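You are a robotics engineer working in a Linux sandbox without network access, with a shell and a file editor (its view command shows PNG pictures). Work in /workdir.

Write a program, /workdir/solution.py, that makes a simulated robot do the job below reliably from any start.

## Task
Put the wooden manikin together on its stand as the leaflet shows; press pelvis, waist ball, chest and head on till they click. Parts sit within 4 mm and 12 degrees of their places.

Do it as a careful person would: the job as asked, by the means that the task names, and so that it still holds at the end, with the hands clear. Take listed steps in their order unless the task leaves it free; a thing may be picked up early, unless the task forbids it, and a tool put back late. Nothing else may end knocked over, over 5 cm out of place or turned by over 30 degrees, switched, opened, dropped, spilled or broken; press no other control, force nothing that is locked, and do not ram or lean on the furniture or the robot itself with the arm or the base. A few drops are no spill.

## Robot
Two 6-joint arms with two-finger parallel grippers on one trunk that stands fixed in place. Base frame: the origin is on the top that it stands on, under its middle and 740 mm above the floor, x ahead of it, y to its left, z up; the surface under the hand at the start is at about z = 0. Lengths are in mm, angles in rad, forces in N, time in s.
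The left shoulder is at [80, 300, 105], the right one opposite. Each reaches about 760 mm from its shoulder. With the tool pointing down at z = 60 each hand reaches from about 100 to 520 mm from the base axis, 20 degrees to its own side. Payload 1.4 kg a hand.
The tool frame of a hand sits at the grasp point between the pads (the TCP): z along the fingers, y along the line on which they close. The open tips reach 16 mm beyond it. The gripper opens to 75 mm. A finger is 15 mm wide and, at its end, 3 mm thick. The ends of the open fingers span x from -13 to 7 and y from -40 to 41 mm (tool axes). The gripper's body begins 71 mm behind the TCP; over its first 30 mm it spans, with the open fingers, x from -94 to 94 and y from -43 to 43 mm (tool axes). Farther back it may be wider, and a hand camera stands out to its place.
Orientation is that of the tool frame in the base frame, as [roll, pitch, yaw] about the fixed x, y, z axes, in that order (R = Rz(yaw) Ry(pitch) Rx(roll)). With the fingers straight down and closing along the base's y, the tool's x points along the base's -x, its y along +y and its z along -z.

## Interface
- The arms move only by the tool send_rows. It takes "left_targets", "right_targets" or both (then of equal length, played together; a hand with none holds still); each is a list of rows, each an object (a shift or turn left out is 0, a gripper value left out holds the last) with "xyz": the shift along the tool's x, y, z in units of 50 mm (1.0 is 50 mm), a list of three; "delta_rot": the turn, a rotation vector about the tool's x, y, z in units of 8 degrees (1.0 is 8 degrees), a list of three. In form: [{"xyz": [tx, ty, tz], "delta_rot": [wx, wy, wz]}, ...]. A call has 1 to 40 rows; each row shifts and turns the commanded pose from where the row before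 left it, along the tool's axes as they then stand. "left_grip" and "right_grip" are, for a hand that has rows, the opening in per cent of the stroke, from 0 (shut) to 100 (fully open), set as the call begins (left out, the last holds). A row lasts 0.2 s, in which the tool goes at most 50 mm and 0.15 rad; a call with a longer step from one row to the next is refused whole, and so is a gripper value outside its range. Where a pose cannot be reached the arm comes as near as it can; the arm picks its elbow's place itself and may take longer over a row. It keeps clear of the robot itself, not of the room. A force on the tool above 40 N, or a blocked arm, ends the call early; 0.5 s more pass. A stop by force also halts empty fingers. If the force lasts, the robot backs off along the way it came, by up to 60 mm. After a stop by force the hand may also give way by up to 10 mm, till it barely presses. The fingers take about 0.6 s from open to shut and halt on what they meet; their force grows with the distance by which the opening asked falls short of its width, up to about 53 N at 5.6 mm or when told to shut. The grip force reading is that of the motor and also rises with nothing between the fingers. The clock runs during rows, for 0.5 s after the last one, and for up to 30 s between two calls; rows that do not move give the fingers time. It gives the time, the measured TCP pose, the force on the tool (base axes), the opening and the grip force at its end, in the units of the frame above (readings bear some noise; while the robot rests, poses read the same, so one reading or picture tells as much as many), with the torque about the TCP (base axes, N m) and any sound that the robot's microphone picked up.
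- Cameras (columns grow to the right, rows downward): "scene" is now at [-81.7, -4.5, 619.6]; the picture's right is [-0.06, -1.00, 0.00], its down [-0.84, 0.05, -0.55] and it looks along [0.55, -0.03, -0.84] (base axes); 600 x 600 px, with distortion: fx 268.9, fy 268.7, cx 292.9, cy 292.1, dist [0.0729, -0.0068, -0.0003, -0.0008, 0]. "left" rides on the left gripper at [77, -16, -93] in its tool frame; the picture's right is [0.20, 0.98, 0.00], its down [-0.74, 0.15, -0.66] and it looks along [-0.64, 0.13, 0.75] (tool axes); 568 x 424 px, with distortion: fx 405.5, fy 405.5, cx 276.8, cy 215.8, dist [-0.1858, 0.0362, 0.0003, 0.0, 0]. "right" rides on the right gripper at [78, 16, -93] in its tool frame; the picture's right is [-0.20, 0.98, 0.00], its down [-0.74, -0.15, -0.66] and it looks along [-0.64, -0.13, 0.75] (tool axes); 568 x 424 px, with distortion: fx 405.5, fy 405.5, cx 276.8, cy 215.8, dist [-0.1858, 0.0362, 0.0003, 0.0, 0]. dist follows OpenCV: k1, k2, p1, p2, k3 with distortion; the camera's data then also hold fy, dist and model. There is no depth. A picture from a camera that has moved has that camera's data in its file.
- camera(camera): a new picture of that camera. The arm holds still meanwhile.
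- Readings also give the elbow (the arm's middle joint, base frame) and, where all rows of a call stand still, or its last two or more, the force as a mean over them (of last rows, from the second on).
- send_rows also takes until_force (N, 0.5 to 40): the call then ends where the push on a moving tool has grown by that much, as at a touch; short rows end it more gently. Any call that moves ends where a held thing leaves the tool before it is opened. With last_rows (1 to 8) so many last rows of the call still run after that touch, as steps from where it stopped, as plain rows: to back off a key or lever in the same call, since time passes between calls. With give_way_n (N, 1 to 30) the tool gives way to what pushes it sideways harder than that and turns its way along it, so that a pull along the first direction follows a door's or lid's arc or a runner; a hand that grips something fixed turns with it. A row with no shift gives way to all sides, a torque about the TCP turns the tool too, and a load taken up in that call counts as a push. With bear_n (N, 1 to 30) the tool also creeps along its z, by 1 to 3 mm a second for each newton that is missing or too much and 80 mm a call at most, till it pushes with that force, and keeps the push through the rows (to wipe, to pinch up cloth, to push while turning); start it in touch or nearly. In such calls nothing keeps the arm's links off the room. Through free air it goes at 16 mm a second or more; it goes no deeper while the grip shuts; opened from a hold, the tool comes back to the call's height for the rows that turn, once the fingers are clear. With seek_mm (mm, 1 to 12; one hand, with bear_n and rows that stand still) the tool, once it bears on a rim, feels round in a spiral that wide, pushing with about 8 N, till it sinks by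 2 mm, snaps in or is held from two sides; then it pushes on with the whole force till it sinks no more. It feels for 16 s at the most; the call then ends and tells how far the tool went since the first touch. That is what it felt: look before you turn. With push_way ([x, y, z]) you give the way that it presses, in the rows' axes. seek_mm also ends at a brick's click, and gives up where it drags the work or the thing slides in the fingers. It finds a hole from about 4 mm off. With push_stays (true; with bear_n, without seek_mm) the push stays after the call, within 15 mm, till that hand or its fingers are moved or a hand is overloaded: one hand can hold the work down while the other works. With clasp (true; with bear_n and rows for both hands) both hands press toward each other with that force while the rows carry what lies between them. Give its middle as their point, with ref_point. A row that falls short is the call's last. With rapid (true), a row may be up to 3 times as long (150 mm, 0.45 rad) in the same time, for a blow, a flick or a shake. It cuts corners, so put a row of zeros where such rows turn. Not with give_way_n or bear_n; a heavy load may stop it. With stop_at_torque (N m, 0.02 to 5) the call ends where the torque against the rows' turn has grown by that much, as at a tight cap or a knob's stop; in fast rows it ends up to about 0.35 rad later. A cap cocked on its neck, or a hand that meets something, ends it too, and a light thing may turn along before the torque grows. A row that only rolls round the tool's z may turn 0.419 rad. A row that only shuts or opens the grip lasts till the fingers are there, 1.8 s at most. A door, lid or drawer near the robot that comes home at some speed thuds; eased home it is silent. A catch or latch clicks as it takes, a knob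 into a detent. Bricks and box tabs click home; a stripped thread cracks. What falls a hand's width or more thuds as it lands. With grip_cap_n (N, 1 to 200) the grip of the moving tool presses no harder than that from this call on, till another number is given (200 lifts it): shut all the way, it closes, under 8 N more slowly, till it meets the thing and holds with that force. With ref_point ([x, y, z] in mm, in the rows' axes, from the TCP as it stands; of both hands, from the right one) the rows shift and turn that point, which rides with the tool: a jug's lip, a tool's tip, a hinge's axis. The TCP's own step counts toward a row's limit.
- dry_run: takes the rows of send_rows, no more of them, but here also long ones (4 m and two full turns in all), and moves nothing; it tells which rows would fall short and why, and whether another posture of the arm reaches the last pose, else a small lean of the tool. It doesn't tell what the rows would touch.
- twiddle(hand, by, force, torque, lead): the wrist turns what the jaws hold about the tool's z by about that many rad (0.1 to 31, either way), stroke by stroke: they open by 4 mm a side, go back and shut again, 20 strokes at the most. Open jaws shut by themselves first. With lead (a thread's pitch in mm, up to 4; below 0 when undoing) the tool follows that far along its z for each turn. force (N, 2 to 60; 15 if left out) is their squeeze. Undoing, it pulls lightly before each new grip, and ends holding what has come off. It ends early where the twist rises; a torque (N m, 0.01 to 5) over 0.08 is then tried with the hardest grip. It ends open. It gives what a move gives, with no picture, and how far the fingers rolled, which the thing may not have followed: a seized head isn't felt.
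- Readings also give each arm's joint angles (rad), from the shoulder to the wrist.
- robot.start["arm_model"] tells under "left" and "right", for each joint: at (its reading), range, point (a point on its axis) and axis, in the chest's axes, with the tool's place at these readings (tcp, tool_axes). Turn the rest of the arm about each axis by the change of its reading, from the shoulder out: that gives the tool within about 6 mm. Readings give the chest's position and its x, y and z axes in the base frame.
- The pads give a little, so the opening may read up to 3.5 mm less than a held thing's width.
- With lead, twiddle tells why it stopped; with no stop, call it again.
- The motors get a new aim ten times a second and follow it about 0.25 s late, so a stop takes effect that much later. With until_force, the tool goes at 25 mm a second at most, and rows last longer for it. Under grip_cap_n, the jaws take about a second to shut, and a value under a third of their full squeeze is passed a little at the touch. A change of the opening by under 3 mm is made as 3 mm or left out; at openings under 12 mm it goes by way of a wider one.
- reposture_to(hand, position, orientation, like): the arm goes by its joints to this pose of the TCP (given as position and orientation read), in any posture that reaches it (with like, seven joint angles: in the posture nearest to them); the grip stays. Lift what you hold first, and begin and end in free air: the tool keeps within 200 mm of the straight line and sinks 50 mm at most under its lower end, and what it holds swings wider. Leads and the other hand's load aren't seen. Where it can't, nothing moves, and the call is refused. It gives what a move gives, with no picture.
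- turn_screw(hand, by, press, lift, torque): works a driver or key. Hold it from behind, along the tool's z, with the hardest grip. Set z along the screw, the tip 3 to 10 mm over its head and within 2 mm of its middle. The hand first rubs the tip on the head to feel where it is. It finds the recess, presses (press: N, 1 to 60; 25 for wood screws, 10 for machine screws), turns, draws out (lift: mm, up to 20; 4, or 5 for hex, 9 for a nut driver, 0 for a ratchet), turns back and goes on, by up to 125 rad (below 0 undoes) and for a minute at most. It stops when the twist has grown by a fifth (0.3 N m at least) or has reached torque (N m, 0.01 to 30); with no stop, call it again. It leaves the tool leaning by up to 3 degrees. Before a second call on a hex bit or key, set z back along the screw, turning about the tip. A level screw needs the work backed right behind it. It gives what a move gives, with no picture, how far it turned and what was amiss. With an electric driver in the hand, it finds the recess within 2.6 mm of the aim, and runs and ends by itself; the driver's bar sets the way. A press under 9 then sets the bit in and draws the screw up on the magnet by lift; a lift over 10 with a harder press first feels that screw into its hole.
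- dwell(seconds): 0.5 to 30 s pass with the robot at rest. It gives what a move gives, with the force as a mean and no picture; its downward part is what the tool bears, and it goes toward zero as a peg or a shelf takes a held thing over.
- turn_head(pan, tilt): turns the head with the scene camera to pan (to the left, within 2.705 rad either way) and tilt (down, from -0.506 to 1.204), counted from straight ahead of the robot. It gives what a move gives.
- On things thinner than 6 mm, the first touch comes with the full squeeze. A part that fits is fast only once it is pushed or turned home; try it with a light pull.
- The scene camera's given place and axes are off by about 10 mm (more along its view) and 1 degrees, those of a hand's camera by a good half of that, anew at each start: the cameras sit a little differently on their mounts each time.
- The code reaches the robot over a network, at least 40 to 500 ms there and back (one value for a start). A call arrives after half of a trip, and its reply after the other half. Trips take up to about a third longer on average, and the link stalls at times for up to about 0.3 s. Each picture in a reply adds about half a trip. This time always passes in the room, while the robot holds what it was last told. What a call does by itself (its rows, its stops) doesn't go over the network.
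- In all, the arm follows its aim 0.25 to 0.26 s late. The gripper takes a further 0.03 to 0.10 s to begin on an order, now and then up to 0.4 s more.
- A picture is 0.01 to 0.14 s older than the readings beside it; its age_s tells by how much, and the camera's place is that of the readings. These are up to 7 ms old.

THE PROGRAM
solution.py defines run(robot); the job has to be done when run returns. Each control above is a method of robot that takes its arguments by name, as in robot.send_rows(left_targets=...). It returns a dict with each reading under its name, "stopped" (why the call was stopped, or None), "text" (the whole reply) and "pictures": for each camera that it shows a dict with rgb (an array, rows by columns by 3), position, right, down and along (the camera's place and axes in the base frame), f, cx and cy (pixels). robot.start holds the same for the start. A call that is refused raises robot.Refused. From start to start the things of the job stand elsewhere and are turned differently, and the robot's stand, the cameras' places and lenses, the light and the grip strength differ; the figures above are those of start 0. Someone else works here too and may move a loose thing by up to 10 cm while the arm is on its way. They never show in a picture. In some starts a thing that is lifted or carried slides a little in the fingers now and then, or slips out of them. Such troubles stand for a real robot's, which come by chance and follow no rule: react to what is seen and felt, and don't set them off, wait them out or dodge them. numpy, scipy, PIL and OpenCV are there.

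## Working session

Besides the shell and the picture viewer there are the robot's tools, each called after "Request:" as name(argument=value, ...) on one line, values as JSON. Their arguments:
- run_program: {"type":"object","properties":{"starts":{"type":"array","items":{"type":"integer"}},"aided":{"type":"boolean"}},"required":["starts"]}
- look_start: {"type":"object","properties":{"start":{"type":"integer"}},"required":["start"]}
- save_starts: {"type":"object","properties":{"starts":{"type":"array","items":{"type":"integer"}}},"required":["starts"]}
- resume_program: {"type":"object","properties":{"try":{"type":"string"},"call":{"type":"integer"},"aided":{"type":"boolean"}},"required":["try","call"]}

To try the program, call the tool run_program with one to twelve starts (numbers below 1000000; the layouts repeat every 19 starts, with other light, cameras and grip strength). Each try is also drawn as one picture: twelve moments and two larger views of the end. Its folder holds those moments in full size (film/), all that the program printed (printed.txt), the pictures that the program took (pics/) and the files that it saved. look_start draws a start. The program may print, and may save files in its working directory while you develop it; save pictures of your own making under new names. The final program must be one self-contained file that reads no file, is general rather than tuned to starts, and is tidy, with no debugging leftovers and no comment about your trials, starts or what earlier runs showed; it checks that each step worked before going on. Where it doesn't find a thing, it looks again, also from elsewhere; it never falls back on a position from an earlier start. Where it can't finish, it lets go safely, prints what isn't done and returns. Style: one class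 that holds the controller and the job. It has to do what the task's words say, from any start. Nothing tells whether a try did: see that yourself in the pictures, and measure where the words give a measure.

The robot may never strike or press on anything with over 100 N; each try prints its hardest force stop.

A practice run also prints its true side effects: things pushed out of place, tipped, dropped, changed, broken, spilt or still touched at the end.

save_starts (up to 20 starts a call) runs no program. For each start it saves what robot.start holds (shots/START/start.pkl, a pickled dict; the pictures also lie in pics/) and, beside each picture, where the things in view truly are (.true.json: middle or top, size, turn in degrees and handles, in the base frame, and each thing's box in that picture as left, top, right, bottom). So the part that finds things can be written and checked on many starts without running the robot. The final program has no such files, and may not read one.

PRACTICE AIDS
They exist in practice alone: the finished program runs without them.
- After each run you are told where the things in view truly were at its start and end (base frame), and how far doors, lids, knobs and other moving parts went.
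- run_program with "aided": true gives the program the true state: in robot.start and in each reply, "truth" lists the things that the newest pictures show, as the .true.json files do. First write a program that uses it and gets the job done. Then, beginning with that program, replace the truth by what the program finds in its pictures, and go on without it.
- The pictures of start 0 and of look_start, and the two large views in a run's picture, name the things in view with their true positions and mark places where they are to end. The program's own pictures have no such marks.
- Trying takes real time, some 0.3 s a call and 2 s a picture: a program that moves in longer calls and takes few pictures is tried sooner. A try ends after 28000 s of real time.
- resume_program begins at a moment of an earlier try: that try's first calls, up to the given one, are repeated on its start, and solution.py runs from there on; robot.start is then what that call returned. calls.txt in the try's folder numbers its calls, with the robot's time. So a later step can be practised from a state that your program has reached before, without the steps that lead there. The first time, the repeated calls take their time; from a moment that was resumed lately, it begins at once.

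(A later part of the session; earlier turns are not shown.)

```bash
            if self.tool(hand)[2, 3] < UNSEEN_HEIGHT:
                self.follow(hand, [self.joints(hand) - (0, 0.35, 0, 0, 0, 0)])
            self.travel(hand, PARK)
        views = self.survey()
        self.keep_survey(views)  #D
        self.find_kit(views, self.calibrate(views))
        self.things += [make_thing(kind) for kind in LOOSE_KINDS]
        self.clues = self.find_loose(views, KIT_LOW, KIT_HIGH)
        self.furnish()

    def take_next(self, kind, goals):
        """Picks up a part of a kind, to fit it or, where no one grasp serves, to put it down more handily."""
        loose = [thing for thing in self.things if thing.kind is kind and thing.pose is not None]
        plans = [self.plan_move(thing, goals, True) for thing in loose]
        for thing in loose if min((plan.cost for plan in plans if plan), default=np.inf) > DETOUR_COST + 2 else ():
            poses, costs = self.stopovers(thing, goals)
            plans.append(self.plan_move(thing, poses, False, costs + DETOUR_COST + 3 * thing.stopovers))
        if not any(plans):
            raise Setback(f"no hand gets at the {kind.name}")
        plan = min(filter(None, plans), key=lambda plan: plan.cost)
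        log('PLAN',kind.name,plan.hand,plan.cost,plan.thing.pose[:3,3],plan.goal[:3,3],plan.grasp[:3,3],plan.grasp[:3,2])  #D
        self.pick(plan)

    def deliver(self, hand, seats):
        """Fits the held part to one of some seats, or puts it down if the grasp does not allow that."""
        arm, goals = self.arms[hand], [self.seat_pose(seat) for seat in seats]
        found = arm.placing and self.plan_placing(hand, goals, True)
        if found:
            return self.fit_part(hand, seats[found[0]], found[1])
        poses, costs = self.stopovers(arm.held, goals)
        found = self.plan_placing(hand, poses, False, costs)
        if not found:
            raise Setback(f"there is no place to put the {arm.held.kind.name} down")
        self.put_down(hand, found[1])

    def advance(self, seats):
        """Makes the next move towards filling some seats of one kind."""
        holding = [hand for hand in HANDS if self.arms[hand].held]
        needed = [thing for thing in self.missing() if thing is self.figure or thing.kind is seats[0].kind]
        if needed and not self.clues:
            self.clues = [np.array([x, y, 0.0]) for x, y in product((200, 420), (250, -50, -350))]
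        if self.missing() and self.clues:
            self.search()
            if not self.missing():
                self.clues = []
                self.furnish()
        elif holding:
            self.deliver(holding[0], seats)
        else:
            self.take_next(seats[0].kind, [self.seat_pose(seat) for seat in seats])

    def take_stock(self):
        """After a setback, finds out whether the hands still hold their parts."""
        for hand, arm in self.arms.items():
            if arm.held:
                self.reading = self.robot.dwell(seconds=1.5)
                if self.gap(hand) < max(arm.width - 5, 1.5):
                    arm.held.pose = self.tool(hand) @ arm.grasp
                    self.lose(arm.held)
                    arm.held = None

    def build(self):
        for _ in range(MOST_MOVES):
            empty = [seat for seat in self.seats if seat.pose is None]
            if not empty:
                break
            self.checkpoint()  #D
            try:
                if self.figure is None:
                    self.look_round()
                else:
                    self.advance([seat for seat in empty if seat.kind is empty[0].kind])
            except (Setback, self.robot.Refused) as setback:
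                print("Setback:", setback)
                log('SETBACK',setback); self.count_setback()  #D
                self.take_stock()
        for hand in HANDS:
            with suppress(Setback):
                self.travel(hand, PARK)
        empty = [seat.name for seat in self.seats if seat.pose is None]
        print("Not put on: " + ", ".join(empty) if empty else "The manikin is put together.")


def run(robot):
    ManikinBuilder(robot).build()
E
python3 - <<'E'
p='devhooks.py'; s=open(p).read()
s=s.replace("return o.name if isinstance(o,Record) and hasattr(o,'grasps') and hasattr(o,'spins') else None","return o.name if isinstance(o,Record) and hasattr(o,'grasps') and hasattr(o,'spins') and KIND.get(o.name) is o else None")
s=s[:s.index("def upgrade")]+'''def upgrade(b,fresh):
    for h in HANDS: b.arms[h].__dict__.update(vars(fresh[h])|vars(b.arms[h]))
    for t in b.things: t.__dict__.update(vars(make_thing(t.kind))|vars(t))
    old=b.seats; b.seats=make_seats()
    for s,o in zip(b.seats,old): s.pose=o.pose
    if b.figure and b.figure.kind is not STAND:
        b.figure.kind=STAND
        for s in b.seats:
            if s.pose is not None: b.figure.kind=joined(b.figure.kind,s.kind,s.pose)
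def _count(self):
    _LOG['n']+=1
    if _LOG['n']>_LOG.get('most',6): raise Exception('too many setbacks')
ManikinBuilder.count_setback=_count
'''
s=s.replace("if not l.startswith(('left_'","if not l.startswith(('left_'")
open(p,'w').write(s)
E
sed -i 's/,CLOSE_VIEW_SPREAD)/)/; s/self.shoot(other),self.shoot(hand)/self.shoot(other,LOOSE_VIEW),self.shoot(hand)/' exp/insp.py
cat exp/insp.py > exp/i2.py; cat >> exp/i2.py <<'E'
_adv=ManikinBuilder.deliver
def adv(self,h,seats):
    a=self.arms[h]
    if a.held.kind.name in('arm','chest','head','waist ball') and a.held.kind.name not in self.__dict__.setdefault('inspected',[]):
        self.inspected.append(a.held.kind.name)
        if a.held.kind is ARM: inspect(self,h,'arm',(0,0,-3),((0,0,-1),(1,0,-0.2),(0,-1,-0.3)))
        else: inspect(self,h,a.held.kind.name[:5],dirs=((0,0,-1),))
        self.travel(OTHER[h],PARK); return
    _adv(self,h,seats)
ManikinBuilder.deliver=adv
def run(robot):
    b=begin(robot); _LOG['most']=2
    try: b.build()
    except Exception: log(_tb.format_exc())
E
python3 build.py i2; python3 -c "import sol"; python3 -m pyflakes sol.py 2>/dev/null | head
cat > lg.sh <<'E'
#!/bin/bash
# lg.sh run first last [pattern to drop]
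f=$(ls -d /workdir/runs/$1*| head -1)/log.txt
awk -v a=${2:-0} -v b=${3:-99999} '{ if (match($0,/^\[[0-9]+ /)) n=substr($0,2,RLENGTH-2)+0; if (n>=a && n<=b) print }' $f | grep -Ev "${4:-   mv |CHECKP|watch|placing c}" | sed 's/np.float64//g; s/array//g; s/\[ */[/g' | tr -s ' ' | cut -c1-${W:-150}
E
```

```text
(no output)
```

Request:
run_program(starts=[0])

```text
start 0: the program ran to its end; ended at 1125 s after 662 calls; force stops 0; side effects: mk arm0 is still touched; picture: runs/021_start0/film.png
truly, at the start (base frame, mm): manikin foot middle [224.0, 218.0, 25.0], turned 157.0 degrees; manikin shin middle [381.0, 49.0, 44.0], turned -43.0 degrees; manikin thigh middle [231.0, 35.0, 46.0], turned -99.0 degrees; manikin foot middle [468.0, 127.0, 25.0], turned -140.0 degrees; manikin shin middle [215.0, 95.0, 44.0], turned -165.0 degrees; manikin thigh middle [221.0, -139.0, 46.0], turned 63.0 degrees; manikin arm middle [425.0, 211.0, 88.0], turned 90.0 degrees; manikin arm middle [425.0, -281.0, 88.0], turned -90.0 degrees; manikin pelvis middle [148.0, -69.0, 21.0], turned -13.0 degrees; manikin waist ball middle [307.0, -177.0, 26.0], turned -152.0 degrees; manikin chest middle [440.0, -23.0, 27.0], turned 173.0 degrees; manikin head middle [196.0, -292.0, 17.0], turned -118.0 degrees; folded orange t-shirt middle [335.0, 432.0, 31.0], turned -89.0 degrees; folded orange t-shirt middle [343.0, 437.0, 10.0], turned -91.0 degrees; blue towel middle [329.0, -541.0, 27.0], its own corners [[376.0, -579.0, 7.0], [429.0, -474.0, 9.0], [271.0, -449.0, 7.0], [244.0, -633.0, 50.0]], 24% lying open; white tray middle [370.0, -540.0, 13.0], turned -90.0 degrees
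truly, at the end (base frame, mm): manikin foot middle [324.0, -21.0, 43.0], turned -90.0 degrees; manikin shin middle [335.0, -59.0, 82.0], turned 66.0 degrees; manikin thigh middle [335.0, -21.0, 142.0], turned -177.0 degrees; manikin foot middle [324.0, -59.0, 43.0], turned -91.0 degrees; manikin shin middle [335.0, -21.0, 82.0], turned 109.0 degrees; manikin thigh middle [335.0, -59.0, 142.0], turned 164.0 degrees; manikin arm middle [336.0, -2.0, 239.0], turned 86.0 degrees; manikin arm middle [425.0, -281.0, 88.0], turned -90.0 degrees; manikin pelvis middle [335.0, -40.0, 188.0], turned 88.0 degrees; manikin waist ball middle [335.0, -40.0, 214.0], turned 129.0 degrees; manikin chest middle [335.0, -40.0, 251.0], turned 87.0 degrees; manikin head middle [196.0, -292.0, 16.0], turned -118.0 degrees; manikin stand middle [335.0, -40.0, 94.0], turned -90.0 degrees; manikin kit board middle [460.0, -40.0, 72.0], turned -90.0 degrees; manikin leaflet middle [607.0, -40.0, 142.0], turned -90.0 degrees
Setback: the left arm does not go on
Setback: the left arm does not go on
Setback: the left arm does not go on
```

```bash
cd /workdir/dev; ./lg.sh 021 0 9999 "   mv |CHECKP|watch|placing c|in hand|blob|guesses|miss|down" | head -90
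```

```text
[56 91s] calib 3296 ((0.24386834334612295), (0.39404684000218265))
[56 92s] kit [('stand', ([332.1 , -49.24, 4.4 ]), (0.63)), ('post', ([427.46, 184.09, 2.14]), (0.47)), ('post', ([416.8 , -276.28, 4.21]), (0.48)), ('
[56 93s] kit ((0.24188850357988922), (0.43154886494772)) [('stand', ([333.52, -48.91, 9. ]), (0.64)), ('post', ([428.87, 184.06, 8.99]), (0.46)), ('po
[56 93s] [-0.11 -6.69 -6.16 0.06 0.3 -0.08 1.42 0.51 -0.08 -2.58 0.15 1.81 -3.29 -0.27 1.7 0.08 -1.09]
[56 93s] [-3.74 0.77 13.46 0.33 -0.11 0.36 -0.56 0.36 -0.12 2.41 2.51 0.71 2.97 0.19 -2.02 0.17 -0.9 ]
[56 109s] PLAN foot left 3.12 [224.07 201.85 9.49] [314.6 219.35 9. ] [-8. -0. 20.] [-0. 0. -1.]
[59 126s] recheck foot [-0.03 0.09 0.31 0.52 -0.23 -1.42] 0.65 86
[73 163s] recheck foot [-0.01 -0.11 0.61 -0.42 -0.38 -0.5 ] 0.72 86
[73 164s] PLAN foot left 1.12 [313.11 219.48 9.61] [333.98 -29.92 26.8 ] [0. 6.47 33.7 ] [-0. -0.81 -0.59]
[76 169s] recheck foot [-0.54 0.45 0.15 -0.39 0.32 -0.7 ] 0.7 100
[96 218s] seated [-0.84 0.86 1.14]
[101 225s] LEFT left foot [-0.65 0.02 0.01 -0.73 0.31 -0.09] 0.59 123 False
[101 227s] PLAN foot left 3.94 [477.1 107.08 9.17] [318.12 199.36 9. ] [-2.14 -1.24 36.61] [0.27 0.15 -0.95]
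[104 233s] recheck foot [-0.58 -0.06 0.48 -0.42 0.09 -0.68] 0.59 89
[118 264s] recheck foot [0.9 -1.67 1.24 0.16 -0.15 2.65] 0.7 87
[118 264s] PLAN foot right 1.64 [322.47 196.97 10.24] [333.07 -67.59 27.28] [2.3 -8.6 32.47] [-0.21 0.78 -0.59]
[122 273s] recheck foot [3.36 0.73 -1.24 0.41 2.24 2.49] 0.6 109
[142 318s] seated [0.11 -0.1 0.23]
[147 323s] LEFT right foot [0.09 -0.04 0.07 0.18 0.24 0.44] 0.57 128 False
[147 325s] PLAN shin left 0.37 [216.43 89.03 9.09] [333.67 -29.5 47.4 ] [-0.79 0.17 35.59] [0.79 -0.17 -0.59]
[150 330s] recheck shin [1.01 -0.41 0.51 0.09 0.26 -2.11] 0.55 111
[171 379s] seated [0.71 -0.33 0.13]
[176 388s] LEFT left shin [0.34 -0.32 -0.19 0.65 -0.08 -0. ] 0.67 187 False
[176 389s] PLAN shin right 0.81 [381.58 39. 8.93] [333.19 -67.91 47.08] [-0.74 0. 35.67] [0.74 0. -0.67]
[180 397s] recheck shin [0.41 1.32 -0.47 0.38 0.13 -0.54] 0.58 128
[201 446s] seated [0.11 0.3 0.81]
[206 454s] LEFT right shin [0.12 0.21 -0.14 -0.07 -0.06 0. ] 0.55 192 False
[206 455s] PLAN thigh left 0.44 [231.09 28.59 9.29] [334.21 -29.1 104.87] [-0.79 0.17 39.59] [0.79 -0.17 -0.59]
[209 461s] recheck thigh [0.37 -0.48 0.11 0.03 0.48 -3.76] 0.54 123
[231 505s] seated [0.49 -0.67 -0.02]
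[236 511s] LEFT left thigh [-0.07 -0.04 0.13 0.03 -0.13 -0. ] 0.72 215 False
[236 513s] PLAN thigh right 0.67 [217.16 -145.19 9.16] [333.21 -68.08 104.93] [-0.79 0.17 39.59] [0.79 -0.17 -0.59]
[239 518s] recheck thigh [0.6 0.88 0.08 0.32 0.52 0.79] 0.55 138
[272 599s] seated [0.17 1.09 0.97]
[277 606s] LEFT right thigh [1.22 0.33 0.16 -0.14 -0.26 -0. ] 0.66 226 False
[277 607s] PLAN pelvis left 2.21 [145.98 -74.04 -1.6 ] [332.33 -48.68 167. ] [5.35 -0. 20.95] [-0.67 0. -0.74]
[279 613s] recheck pelvis [1.42 -0.87 0.86 0.63 -0.22 1.46] 0.55 123
[305 665s] seated [-0.09 -0.15 1.95]
[307 674s] press 4 [-0.03 0.44 -0.87] [0.34, -1.56, 4.21] False
[308 679s] press 7 [-0.46 0.33 -2.14] [-0.28, 1.42, 5.22] False
[309 683s] press 10 [-1.76 -0.51 -3.03] [0.03, 1.82, 6.93] True
[315 694s] LEFT pelvis [0.32 0. -0.91 -0.04 0.92 1.34] 0.58 187 True
[315 696s] PLAN waist ball left 1.53 [302.41 -185.19 8.78] [334.91 -48.41 196.97] [-3.63 0.77 17.85] [0.73 -0.15 -0.67]
[319 704s] recheck waist ball [-0.49 0.2 0.26 0.18 -0.27 -1.55] 0.46 78
[329 724s] insp 0.62
[344 761s] seated [-0.36 -0.46 1.86]
[346 769s] press 4 [-0.69 0.42 0.69] [-1.87, 0.9, 1.89] False
[347 773s] press 7 [-0.88 0.09 -0.12] [-2.04, 1.76, 4.81] False
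[348 777s] press 10 [-0.5 0.5 -0.89] [2.14, -0.73, 10.92] False
[349 781s] press 13 [-1.17 1.13 -1.96] [1.27, -0.33, 14.0] False
[350 785s] press 16 [-1.38 1.91 -3.49] [-2.02, 1.4, 13.25] True
[356 796s] LEFT waist ball [-0.32 0.02 0.37 0.06 -0.66 -0. ] 0.67 118 True
[356 797s] PLAN chest left 2.12 [434.4 -65.25 24.78] [333.61 -47.4 219.73] [-4.57 0. 44.03] [0.91 0. -0.41]
[359 805s] recheck chest [-0.24 -0.44 0.23 -0.3 -0.93 -0.08] 0.85 147
[369 823s] insp 0.71
[383 851s] seated [0.14 0.26 2.2 ]
[385 858s] press 4 [-0.27 0.34 1.44] [-0.82, 2.99, 0.55] False
[386 862s] press 7 [-0.72 0.17 0.56] [-0.91, 2.19, 3.89] False
[387 866s] press 10 [-0.76 0.36 -0.34] [-0.63, 2.53, 7.17] False
[388 870s] press 13 [-1.8 0.89 -1.68] [-0.9, 2.37, 8.8] True
[394 880s] LEFT chest [0.25 0.11 0.12 0.06 -0.17 1.26] 0.63 249 True
[394 882s] PLAN arm left 2.13 [429.36 179.75 142.56] [335.36 -26.65 271.53] [-1.68 31.25 4.2 ] [0.21 -0.78 -0.59]
[397 889s] recheck arm [0.12 1.31 1.11 1.05 -0.92 1.34] 0.58 96
[402 896s] no pose
[402 896s] no pose
[406 908s] insp 0.73
[497 1162s] SETBACK the left arm does not go on
[578 1389s] SETBACK the left arm does not go on
[662 1612s] SETBACK the left arm does not go on
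[662 1612s] Traceback (most recent call last):
 File "solution.py", line 1780, in build
 self.advance([seat for seat in empty if seat.kind is empty[0].kind])
 ~~~~~~~~~~~~^^^^^^^^^^^^^^^^^^^^^^^^^^^^^^^^^^^^^^^^^^^^^^^^^^^^^^^^
 File "solution.py", line 1756, in advance
 self.deliver(holding[0], seats)
 ~~~~~~~~~~~~^^^^^^^^^^^^^^^^^^^
 File "solution.py", line 1919, in adv
 _adv(self,h,seats)
 ~~~~^^^^^^^^^^^^^^
 File "solution.py", line 1737, in deliver
 return self.fit_part(hand, seats[found[0]], found[1])
 ~~~~~~~~~~~~~^^^^^^^^^^^^^^^^^^^^^^^^^^^^^^^^^
 File "solution.py", line 1681, in fit_part
 self.insert(hand, seat)
 ~~~~~~~~~~~^^^^^^^^^^^^
 File "solution.py", line 1646, in insert
 raise Setback(f"the {seat.name} does not go on")
RuntimeError: the left arm does not go on

During handling of the above exception, another exception occurred:
```

```bash
cd /workdir/dev && ls src exp && wc -l src/*.py && cat lg.sh && ./lg.sh 021 394 500 | head -120
```

```text
exp:
i1.py
i2.py
insp.py
j1.py
j2.py
j3.py
joints.py
k1.py
main.py
survey.py

src:
00_head.py
10_arm.py
20_solids.py
25_kinds.py
30_pictures.py
40_edges.py
50_core.py
60_seeing.py
70_planning.py
80_handling.py
90_job.py
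   95 src/00_head.py
  140 src/10_arm.py
  111 src/20_solids.py
  187 src/25_kinds.py
  112 src/30_pictures.py
  184 src/40_edges.py
  231 src/50_core.py
  306 src/60_seeing.py
  167 src/70_planning.py
  168 src/80_handling.py
   92 src/90_job.py
 1793 total
#!/bin/bash
# lg.sh run first last [pattern to drop]
f=$(ls -d /workdir/runs/$1*| head -1)/log.txt
awk -v a=${2:-0} -v b=${3:-99999} '{ if (match($0,/^\[[0-9]+ /)) n=substr($0,2,RLENGTH-2)+0; if (n>=a && n<=b) print }' $f | grep -Ev "${4:-   mv |CHECKP|watch|placing c}" | sed 's/np.float64//g; s/array//g; s/\[ */[/g' | tr -s ' ' | cut -c1-${W:-150}
[394 880s] LEFT chest [0.25 0.11 0.12 0.06 -0.17 1.26] 0.63 249 True
[394 882s] PLAN arm left 2.13 [429.36 179.75 142.56] [335.36 -26.65 271.53] [-1.68 31.25 4.2 ] [0.21 -0.78 -0.59]
[397 889s] guesses [0.61 0.55 0.58 0.56 0.16 0.18 0.51]
[397 889s] recheck arm [0.12 1.31 1.11 1.05 -0.92 1.34] 0.58 96
[402 895s] guesses [0.62 0.59 0.59 0.58 0.59 0.46 0.35]
[402 895s] in hand [0.7 -1.3 0.23 2.84 -0.17 0.79] 0.59 116
[402 896s] no pose
[402 896s] no pose
[406 908s] insp 0.73
[411 923s] guesses [0.61 0.32 0.58 0.32 0.25 0.58 0.38]
[411 923s] in hand [-0.35 -0.44 -0.35 0.7 -0.35 -0.14] 0.58 256 ((0.71), 247, ([-0.8, -0.7, -0.1, 0. , 0. , -0.2]))
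[411 923s] miss [3.28 1.7 -8.48 -0.76 -0.04 0.04]
[416 929s] guesses [0.58 0.32 0.55 0.24 0.23 0.55 0.39]
[416 929s] in hand [0.15 0.01 0.03 -0.08 -0.12 0.37] 0.55 249 ((0.72), 239, ([0.5, 0.5, -0.1, -0. , 0.1, 0. ]))
[416 930s] miss [0.2 0.8 0.44 -0.7 -0.22 -0.65]
[417 932s] down [-0.09 0.78 12.12] 0
[418 933s] down [0.37 0.7 10.21] 0
[419 936s] down [0.47 0.42 9.32] 0
[420 940s] down [0.67 -0.03 9.41] 1
[421 945s] down [0.89 -0.1 9.27] 2
[422 950s] down [0.74 -0.23 8.91] 3
[423 958s] down [0.4 -0.84 8.92] 4
[426 967s] guesses [0.63 0.6 0.6 0.27 0.24 0.6 0.4 ]
[426 967s] in hand [-0.5 0.01 0.79 -1.71 -0.7 -1.16] 0.6 251 ((0.7), 251, ([-0. , -0.2, -0. , -0. , 0.1, 0. ]))
[426 967s] miss [1.38 -1.84 -10.49 1.62 0.59 1.04]
[431 972s] guesses [0.58 0.31 0.55 0.22 0.22 0.55 0.38]
[431 972s] in hand [0.23 0.44 -0.02 0.08 -0.07 0.89] 0.55 248 ((0.73), 243, ([-0.3, 0.3, 0.2, -0. , 0. , 0. ]))
[431 972s] miss [-0.69 -0.65 1.81 -0.28 -0.43 -0.85]
[432 975s] down [-0.08 0.26 10.05] 0
[433 978s] down [0.06 0.01 9.56] 1
[434 983s] down [-0.23 -1.1 9.61] 2
[435 989s] down [0.01 -1.24 9.33] 3
[436 996s] down [0.17 -1.2 9.39] 4
[439 1004s] guesses [0.61 0.49 0.58 0.25 0.22 0.58 0.38]
[439 1004s] in hand [0.73 -0.56 -0.28 -0.41 -0.31 0.91] 0.58 253 ((0.71), 252, ([0.2, -0.5, -0.1, -0. , 0.1, 0. ]))
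[439 1004s] miss [0.91 0.37 -7.19 0.4 0.28 -1.66]
[444 1009s] guesses [0.59 0.32 0.57 0.23 0.2 0.56 0.34]
[444 1009s] in hand [0.3 0.47 0.34 -0.03 -0. 0.1 ] 0.56 250 ((0.72), 241, ([0.2, 0.5, -0.3, -0. , 0.1, 0. ]))
[444 1009s] miss [0.42 -0.47 0.19 -0.16 -0.15 -0.14]
[445 1012s] down [0.57 -0.66 9.96] 0
[446 1015s] down [1.64 -1.1 9.76] 1
[447 1020s] down [0.69 -0.78 9.54] 2
[448 1027s] down [0.54 -0.79 9.32] 3
[449 1034s] down [-0.19 -0.63 9.45] 4
[452 1041s] guesses [0.62 0.58 0.59 0.31 0.23 0.59 0.34]
[452 1041s] in hand [-0.76 -0.26 0.74 -1.05 -0.38 -0.47] 0.59 252 ((0.7), 256, ([-1.1, -0.8, -0. , 0. , 0.1, 0. ]))
[452 1041s] miss [-0.7 -0.09 -7.43 1.38 0.23 0.67]
[457 1047s] guesses [0.58 0.31 0.55 0.21 0.2 0.55 0.34]
[457 1047s] in hand [0.29 -0.06 -0.36 0.08 -0.09 0.7 ] 0.55 248 ((0.72), 240, ([0.2, 0.4, 0.2, -0.1, 0.2, -0.2]))
[457 1047s] miss [0.62 1.79 2.97 -0.37 -0.51 -0.65]
[462 1052s] in hand [-0.11 0.38 -0. -0.08 -0.13 -0.16] 0.57 252 ((0.73), 245, ([0.8, 0.7, 0. , -0. , 0.2, 0.1]))
[462 1052s] miss [1.1 -0.37 -1.55 -0.04 0.1 0.13]
[463 1054s] down [-0.58 0.04 11.61] 0
[464 1056s] down [0.66 -0.33 9.24] 0
[465 1059s] down [1.67 -1.1 9.3 ] 1
[466 1064s] down [1.08 -0.66 9.19] 2
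[467 1070s] down [0.72 0.01 9.31] 3
[468 1077s] down [0.61 -0.26 9.08] 4
[471 1085s] guesses [0.62 0.59 0.59 0.25 0.21 0.6 0.37]
[471 1085s] in hand [0.22 -0.51 0.17 -0.26 -0.13 -0.08] 0.59 252 ((0.69), 256, ([-0.5, -0.6, 0.1, 0. , 0.1, 0.1]))
[471 1085s] miss [-1.77 -0.07 -7.87 0.59 -0.07 0.54]
[476 1090s] guesses [0.59 0.29 0.56 0.21 0.19 0.56 0.37]
[476 1090s] in hand [0. 0.37 0.13 0.03 -0.05 0.06] 0.56 251 ((0.72), 238, ([-0. , 0.2, 0.1, -0. , 0.2, -0.1]))
[476 1090s] miss [0.73 -0.31 -0.41 -0.12 -0.39 -0.01]
[477 1093s] down [-0.62 0.22 12.2 ] 0
[478 1094s] down [0.38 -0.56 9.72] 0
[479 1098s] down [0.64 -0.99 9.51] 1
[480 1103s] down [0.02 -0.29 9.38] 2
[481 1109s] down [0.04 -0.58 9.35] 3
[482 1116s] down [0.08 -0.62 9.16] 4
[485 1124s] guesses [0.61 0.58 0.58 0.22 0.23 0.58 0.34]
[485 1124s] in hand [-0.59 -0.32 -0.05 -0.53 -0.11 -0.59] 0.58 253 ((0.7), 250, ([-0.2, -0.3, 0. , -0. , 0.2, 0. ]))
[485 1124s] miss [2.34 -0.13 -9.16 0.74 0.23 0.57]
[490 1130s] guesses [0.6 0.31 0.57 0.21 0.21 0.57 0.37]
[490 1130s] in hand [0.18 0.47 -0.14 0.03 -0.02 0.15] 0.57 251 ((0.73), 238, ([0.4, 0.5, -0.1, -0. , 0.2, 0.1]))
[490 1130s] miss [1.08 0.21 -0.3 0.16 -0.4 0.06]
[491 1132s] down [0.28 -0.73 13.97] 0
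[492 1134s] down [0.98 -1.49 9.62] 0
[493 1137s] down [1.12 -1.51 9.55] 1
[494 1142s] down [0.54 -1.44 9.4 ] 2
[495 1148s] down [0.57 -1.55 9.15] 3
[496 1155s] down [0.93 0.4 8.94] 4
[497 1162s] SETBACK the left arm does not go on
```

```bash
cd /workdir/dev && cat src/00_head.py src/25_kinds.py
```

```text
"""Puts the wooden drawing manikin together on its stand.

Lengths are in mm, angles in rad. A pose is a 4 x 4 matrix. A part's own frame has its origin in the
middle of its underside and its z along its length.
"""
from contextlib import suppress
from itertools import combinations, product
from types import SimpleNamespace as Record

import cv2
import numpy as np
from scipy import ndimage, sparse
from scipy.sparse.csgraph import connected_components
from scipy.spatial import ConvexHull, cKDTree
from scipy.spatial.distance import cdist
from scipy.spatial.transform import Rotation

HANDS = ("left", "right")
SIDE = {"left": 1.0, "right": -1.0}
OTHER = {"left": "right", "right": "left"}
UP = np.array([0.0, 0.0, 1.0])


# ---------------------------------------------------------------- poses

def turn(vector):
    """The rotation matrix of a rotation vector, or of each of several."""
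    return Rotation.from_rotvec(np.asarray(vector, float)).as_matrix()


def turn_vector(matrix):
    return Rotation.from_matrix(matrix).as_rotvec()


def about(axis, angle):
    """The rotation matrix about axis 0, 1 or 2, for an angle or an array of angles."""
    angle = np.asarray(angle, float)
    i, j = (axis + 1) % 3, (axis + 2) % 3
    matrix = np.zeros(angle.shape + (3, 3))
    matrix[..., axis, axis] = 1
    matrix[..., i, i] = matrix[..., j, j] = np.cos(angle)
    matrix[..., j, i] = np.sin(angle)
    matrix[..., i, j] = -np.sin(angle)
    return matrix


def make_pose(rotation=np.eye(3), position=(0, 0, 0)):
    rotation, position = np.asarray(rotation, float), np.asarray(position, float)
    pose = np.zeros(np.broadcast_shapes(rotation.shape[:-2], position.shape[:-1]) + (4, 4))
    pose[..., :3, :3], pose[..., :3, 3], pose[..., 3, 3] = rotation, position, 1
    return pose


def shift(vector):
    return make_pose(position=vector)


def inverse(pose):
    back = np.swapaxes(pose[..., :3, :3], -1, -2)
    return make_pose(back, -(back @ pose[..., :3, 3:])[..., 0])


def carry(pose, points):
    """Points given in a pose's frame, in the frame that the pose is given in."""
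    origin = pose[:3, 3] if pose.ndim == 2 else pose[..., None, :3, 3]
    return np.asarray(points, float) @ np.swapaxes(pose[..., :3, :3], -1, -2) + origin


def nudge(pose, step):
    """The pose shifted by step[:3] and turned about its own origin by step[3:], both in the base axes."""
    return make_pose(turn(step[3:]) @ pose[:3, :3], pose[:3, 3] + step[:3])


def deviation(pose, reference):
    """The nudge that takes the reference to the pose."""
    return np.r_[pose[:3, 3] - reference[:3, 3], turn_vector(pose[:3, :3] @ reference[:3, :3].T)]


def unit(vector):
    vector = np.asarray(vector, float)
    return vector / np.maximum(np.linalg.norm(vector, axis=-1, keepdims=True), 1e-12)


def cross_matrix(vector):
    return np.cross(np.eye(3), np.asarray(vector, float)[..., None, :])


def angle_between(a, b):
    return np.arccos(np.clip(np.sum(unit(a) * unit(b), -1), -1, 1))


def heading_of(pose):
    return np.arctan2(pose[1, 0], pose[0, 0])




# ---------------------------------------------------------------- the kit

BOARD_HALF, BOARD_TOP = np.array([250.0, 310.0]), 9.0
# The leaflet's face lies at x = foot + lean * z from the board's middle.
LEAFLET_FOOT, LEAFLET_LEAN, LEAFLET_HALF, LEAFLET_TOP = 43.0, 0.73, 212.0, 280.0
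BOARD_PINS = np.array([(-100, 178), (-100, 118), (-180, 178), (-180, 118), (-180, -122), (-180, -193)])
LEG_SPREAD, ARM_SPREAD, PEG_LENGTH, ROD_TOP = 19.0, 22.0, 10.8, 168.6


def wood(heights, *radii, **options):
    return loft(np.column_stack([heights, *radii]), "wood", **options)


def peg(base, radius=2.28, length=PEG_LENGTH):
    return loft([(base + 0.05, radius), (base + length - 1, radius), (base + length, radius - 0.7)], "steel", corners=16)


def hole(middle, radius):
    return loft([(-0.1, radius), (-0.02, radius)], "hole", (0, middle, 0), corners=12)


def square(middle, half, heights, stuff):
    return block((-half, half), (middle - half, middle + half), heights, stuff)


def sole():
    arc = np.linspace(0, np.pi / 2, 7)
    return solid([(way * (end - radius + (radius - bevel) * np.cos(a)), side * (9.3 - radius + (radius - bevel) * np.sin(a)), z)
                  for z, bevel in ((0, 0.7), (0.7, 0), (9.4, 0), (10.1, 0.7))
                  for way, end, radius in ((-1, 33.4, 8.1), (1, 11.8, 5.5)) for side in (1, -1) for a in arc], "wood")


def arm_pieces():
    at = (0, 25, 0)
    limb = [wood([-5.5, -21.4, -37.2, -53], [7.3, 8.3, 7.4, 5.7], at=at, corners=20), ball(-56, 6.4, -60, -52, "wood", at),
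            wood([-59, -72.3, -85.7, -99], [5.8, 6.8, 5.2, 4.2], at=at, corners=20),
            wood([-98, -107.2, -116.5, -122.3], [4.9, 7.6, 6.4, 2.7], [3.8, 4.2, 3.6, 1.5], at=at, corners=20)]
    return [block((-5.4, 5.4), (-3, 22), (0, 7.5), "wood"), ball(-0.5, 9.3, -10, 9, "wood", at),
            *(solid(piece.points - np.outer(piece.points[:, 2], (0, 0.053, 0)), "wood") for piece in limb)]


def make_grasps(points, lines):
    """Tool poses round lines of (place, heading, width, worth) along which the fingers may close on a thing."""
    angles, depths = (part.ravel() for part in np.meshgrid(np.radians(np.arange(0, 360, 6)), [1, 5, 8, 11]))
    holds = np.interp(depths, [1, 5, 8, 11], [0, -0.1, -0.5, -1.2])
    poses, widths, worth = [np.zeros((0, 4, 4))], [], []
    for place, heading, width, value in lines:
        frame = make_pose(about(2, np.radians(heading)), place)
        local = carry(inverse(frame), points)
        local = local[(np.abs(local[:, 1]) > width / 2) | (np.linalg.norm(local, axis=1) > 50)]
        tools = make_pose(about(1, angles)) @ shift(np.outer(-depths, UP))
        rooms = hand_distance("left", carry(inverse(tools), local).reshape(-1, 3), width + 1)
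        clear = rooms.reshape(len(tools), -1).min(1, initial=1) > 0
        poses.append(frame @ tools[clear])
        widths += [width] * clear.sum()
        worth += list(value + holds[clear])
    return Record(poses=np.concatenate(poses), widths=np.array(widths), worth=np.array(worth))


def make_kind(name, pieces, height, symmetry=1, rests=(), lines=(), clicks=False):
    """A kind of thing. Its symmetry about z is 1, 2 or 0 for round; its rests are (axis, degrees) from upright."""
    points = np.concatenate([piece.points for piece in pieces])
    low, high = points.min(0), points.max(0)
    fine, spins, core = skin(pieces, 4), symmetry or 30, None
    if rests:
        core = np.stack(np.meshgrid(*map(np.arange, low + 1, high, [4] * 3)), -1).reshape(-1, 3)
        core = core[distance_to(bundle(pieces, [0] * len(pieces)), core) < 0]
    return Record(name=name, pieces=pieces, height=height, symmetry=symmetry, clicks=clicks, points=points,
                  middle=(low + high) / 2, radius=np.linalg.norm(points - (low + high) / 2, axis=1).max(),
                  rests=[about(axis, np.radians(degrees)) for axis, degrees in rests],
                  spins=make_pose(about(2, np.arange(spins) * 2 * np.pi / spins)),
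                  wooden=np.array([piece.stuff == "wood" for piece in pieces]),
                  core=core, skin=fine, rough_skin=skin(pieces, 9), grasps=make_grasps(fine, lines))


FOOT = make_kind("foot", [sole(), ball(15.6, 7.7, 10.1, 20.1, "wood"), peg(20.1, 2.2)], 20.1,
                 rests=[(0, 0), (0, 90), (0, -90), (1, 90), (1, -150)],
                 lines=[((x, 0, z), heading + flip, width, value - 0.2 * (z - 6)) for z in (6, 9, 12) for flip in (0, 180)
                        for x, heading, width, value in ((-21, 0, 18.6, 1), (-8, 0, 18.6, 1.2), (-10.8, 90, 45.2, 0.8))]
                 + [((0, 0, z), heading, 4.4, 0.2 - 0.15 * (z - 26)) for z in (26, 29) for heading in range(0, 360, 15)])
SHIN = make_kind("shin", [wood(np.linspace(0, 47.5, 7), [6.4, 7.3, 8.45, 9.45, 10.35, 10.2, 8.7]),
                          ball(52.6, 8.7, 47.5, 58.1, "wood"), peg(58.1)], 58.1, 0,
                 rests=[(1, 0), (1, 84)], lines=[((0, 0, 35), 0, 20.8, 0)])
THIGH = make_kind("thigh", [wood(np.linspace(0, 52, 7), [7.75, 9.5, 10.7, 11.9, 13.05, 13.0, 11.0]),
                            ball(55.3, 10.4, 52, 62.1, "wood"), peg(62.1)], 62.1, 0,
                  rests=[(1, 0), (1, 82)], lines=[((0, 0, 39), 0, 26.2, 0)])
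PELVIS = make_kind("pelvis", [wood([0, 3.1, 8.4, 15, 21.8, 27.4, 31.1], [14.3, 17.7, 19.1, 18.9, 17.6, 14.7, 11.7],
                                   [25.7, 28.7, 30.7, 30.7, 28.5, 24, 19.4], power=2.75, corners=48),
                              peg(31.1, length=9.9), hole(0, 2.2), hole(LEG_SPREAD, 3), hole(-LEG_SPREAD, 3)], 31.1, 2, clicks=True,
                   rests=[(1, 0), (1, 25), (1, 90), (1, 140)],
                   lines=[((0, 0, z), heading, width, worth - 0.1 * (z - 11))
                          for z in (11, 15) for heading, width, worth in ((90, 38.2, 0), (0, 61.4, -0.5))])
WAIST = make_kind("waist ball", [ball(11.4, 15, 0, 22.2, "wood"), peg(22.2)], 22.2, 0, clicks=True,
                  rests=[(1, 0), (1, 70), (1, 125)], lines=[((0, 0, 11.4), 0, 30, 0), ((0, 0, 14.5), 0, 30, -0.4)])
CHEST = make_kind("chest", [wood([0, 8.8, 17.6, 27, 36.3, 44.6, 51.9], [12, 15, 16.7, 18.5, 19.2, 19.4, 17.8],
                                 [19.1, 23.5, 26.2, 29.1, 30.3, 31.3, 28.9], power=2.75, corners=48),
                            peg(51.9, 1.2, 11.1),
                            *(square(y, 3.1, (51.9, 52), "hole") for y in (ARM_SPREAD, -ARM_SPREAD))], 51.9, 2, clicks=True,
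                  rests=[(1, 0), (1, 85), (1, 145), (0, 75)],
                  lines=[((0, 0, 39), 90, 38.8, 0), ((0, 0, 42), 0, 62.6, -0.3)])
HEAD = make_kind("head", [wood([9.9, 15.6, 21.3, 27.8, 34.3, 40.4, 45, 48], [8.1, 11.6, 13.8, 15.4, 15.8, 14.6, 11.4, 6.4]),
                          wood([0, 10.9], [7.6, 7.6], corners=24)], 48, 0, clicks=True,
                 rests=[(1, 0), (1, 77), (1, 100)], lines=[((0, 0, 32.5), 0, 31.6, 0)])
ARM = make_kind("arm", arm_pieces(), 9, rests=[(1, 90), (1, -90)],
                lines=[((0, y, z), heading, width, worth - 0.6 * abs(np.cos(np.radians(heading))))
                       for y, z, width, worth in ((25, -0.5, 18.6, 0), (26.1, -21, 16.6, -0.3))
                       for heading in range(0, 360, 15)])
STAND = make_kind("stand", [loft([(0, 59.8), (13.9, 59.8), (17.8, 55.9)], "black", corners=72),
                            loft([(17.8, 1.85), (ROD_TOP, 1.85)], "steel", corners=12),
                            *(square(y, 2.8, (17.8, 25.8), "steel") for y in (LEG_SPREAD, -LEG_SPREAD))], 17.8, 2)
POST = make_kind("post", [square(0, 7.8, (0, 134), "wood")], 134)
LOOSE_KINDS = (FOOT, FOOT, SHIN, SHIN, THIGH, THIGH, PELVIS, WAIST, CHEST, HEAD)


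def joined(kind, other, pose):
    """The kind that a thing becomes when another is fixed to it at a pose."""
    more = [solid(carry(pose, piece.points), piece.stuff) for piece in other.pieces if piece.middle[2] > 0 or piece.stuff != "hole"]
    return make_kind(kind.name, kind.pieces + more, kind.height)


def make_thing(kind, pose=None):
    """A thing in the room. Its pose is None while it is not known where it is."""
    return Record(identity=object(), kind=kind, pose=pose, support=0.0, seen=0, stopovers=0)


def expect(thing, spreads, pose=None, frame=None):
    """Says where the next fit expects a thing, with the spreads of its place (x and y, z) and turn (tilt, yaw).

    The spreads hold at the thing's origin in the base axes, or else in the given frame.
    """
    flat, height, tilt, yaw = spreads
    thing.pose = thing.prior = thing.pose if pose is None else pose
    frame = shift(thing.pose[:3, 3]) if frame is None else frame
    change = np.kron(np.eye(2), frame[:3, :3].T)
    change[:3, 3:] = frame[:3, :3].T @ cross_matrix(thing.pose[:3, 3] - frame[:3, 3])
    thing.firmness = change.T / np.array([flat, flat, height, tilt, tilt, yaw]) ** 2 @ change
    return thing


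def upright(pose, height):
    return make_pose(about(2, heading_of(pose)), (*pose[:2, 3], height))


def middle_of(thing):
    return carry(thing.pose, thing.kind.middle)


def resting(kind, rotation, place):
    """The pose of a thing that rests, so turned, on a place."""
    return make_pose(rotation, place - np.r_[(rotation @ kind.middle)[:2], (kind.points @ rotation[2]).min()])


def nearest_spin(kind, pose, like):
    """Of the poses in which a thing looks as it does in this one, the one that is turned most like another."""
    if kind.symmetry:
        poses = pose @ kind.spins
        return poses[(poses[:, :3, :3] * like[:3, :3]).sum((1, 2)).argmax()]
    return make_pose(turn(np.cross(like[:3, 2], pose[:3, 2]) / np.sinc(angle_between(like[:3, 2], pose[:3, 2]) / np.pi))
                     @ like[:3, :3], pose[:3, 3])


def make_seats():
    """The parts' seats in the leaflet's order. A seat's pose, in the stand's frame, is None till it is filled."""
    def seat(name, kind, under, offset=0.0, lead=PEG_LENGTH):
        return Record(name=name, kind=kind, under=under, offset=offset, lead=lead, pose=None)

    base = Record(kind=STAND, pose=np.eye(4))
    feet = [seat(hand + " foot", FOOT, base, SIDE[hand] * LEG_SPREAD, 8.0) for hand in HANDS]
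    shins = [seat(hand + " shin", SHIN, foot) for hand, foot in zip(HANDS, feet)]
    thighs = [seat(hand + " thigh", THIGH, shin) for hand, shin in zip(HANDS, shins)]
    pelvis = seat("pelvis", PELVIS, thighs[0])
    waist = seat("waist ball", WAIST, pelvis)
    chest = seat("chest", CHEST, waist)
    arms = [seat(hand + " arm", ARM, chest, SIDE[hand] * ARM_SPREAD) for hand in HANDS]
    return [*feet, *shins, *thighs, pelvis, waist, chest, *arms, seat("head", HEAD, chest)]


def seat_on_stand(seat):
    """Where a part belongs in the stand's frame, going by the part that it rests on. The pelvis goes by the rod."""
    pose = seat.under.pose @ shift((0, seat.offset, seat.under.kind.height))
    if seat.kind is PELVIS:
        return shift(UP * pose[2, 3])
    if seat.offset:
        return pose @ make_pose(about(2, np.pi * (seat.kind is ARM and seat.offset < 0)))
    return pose @ make_pose(about(2, -heading_of(pose)))
```

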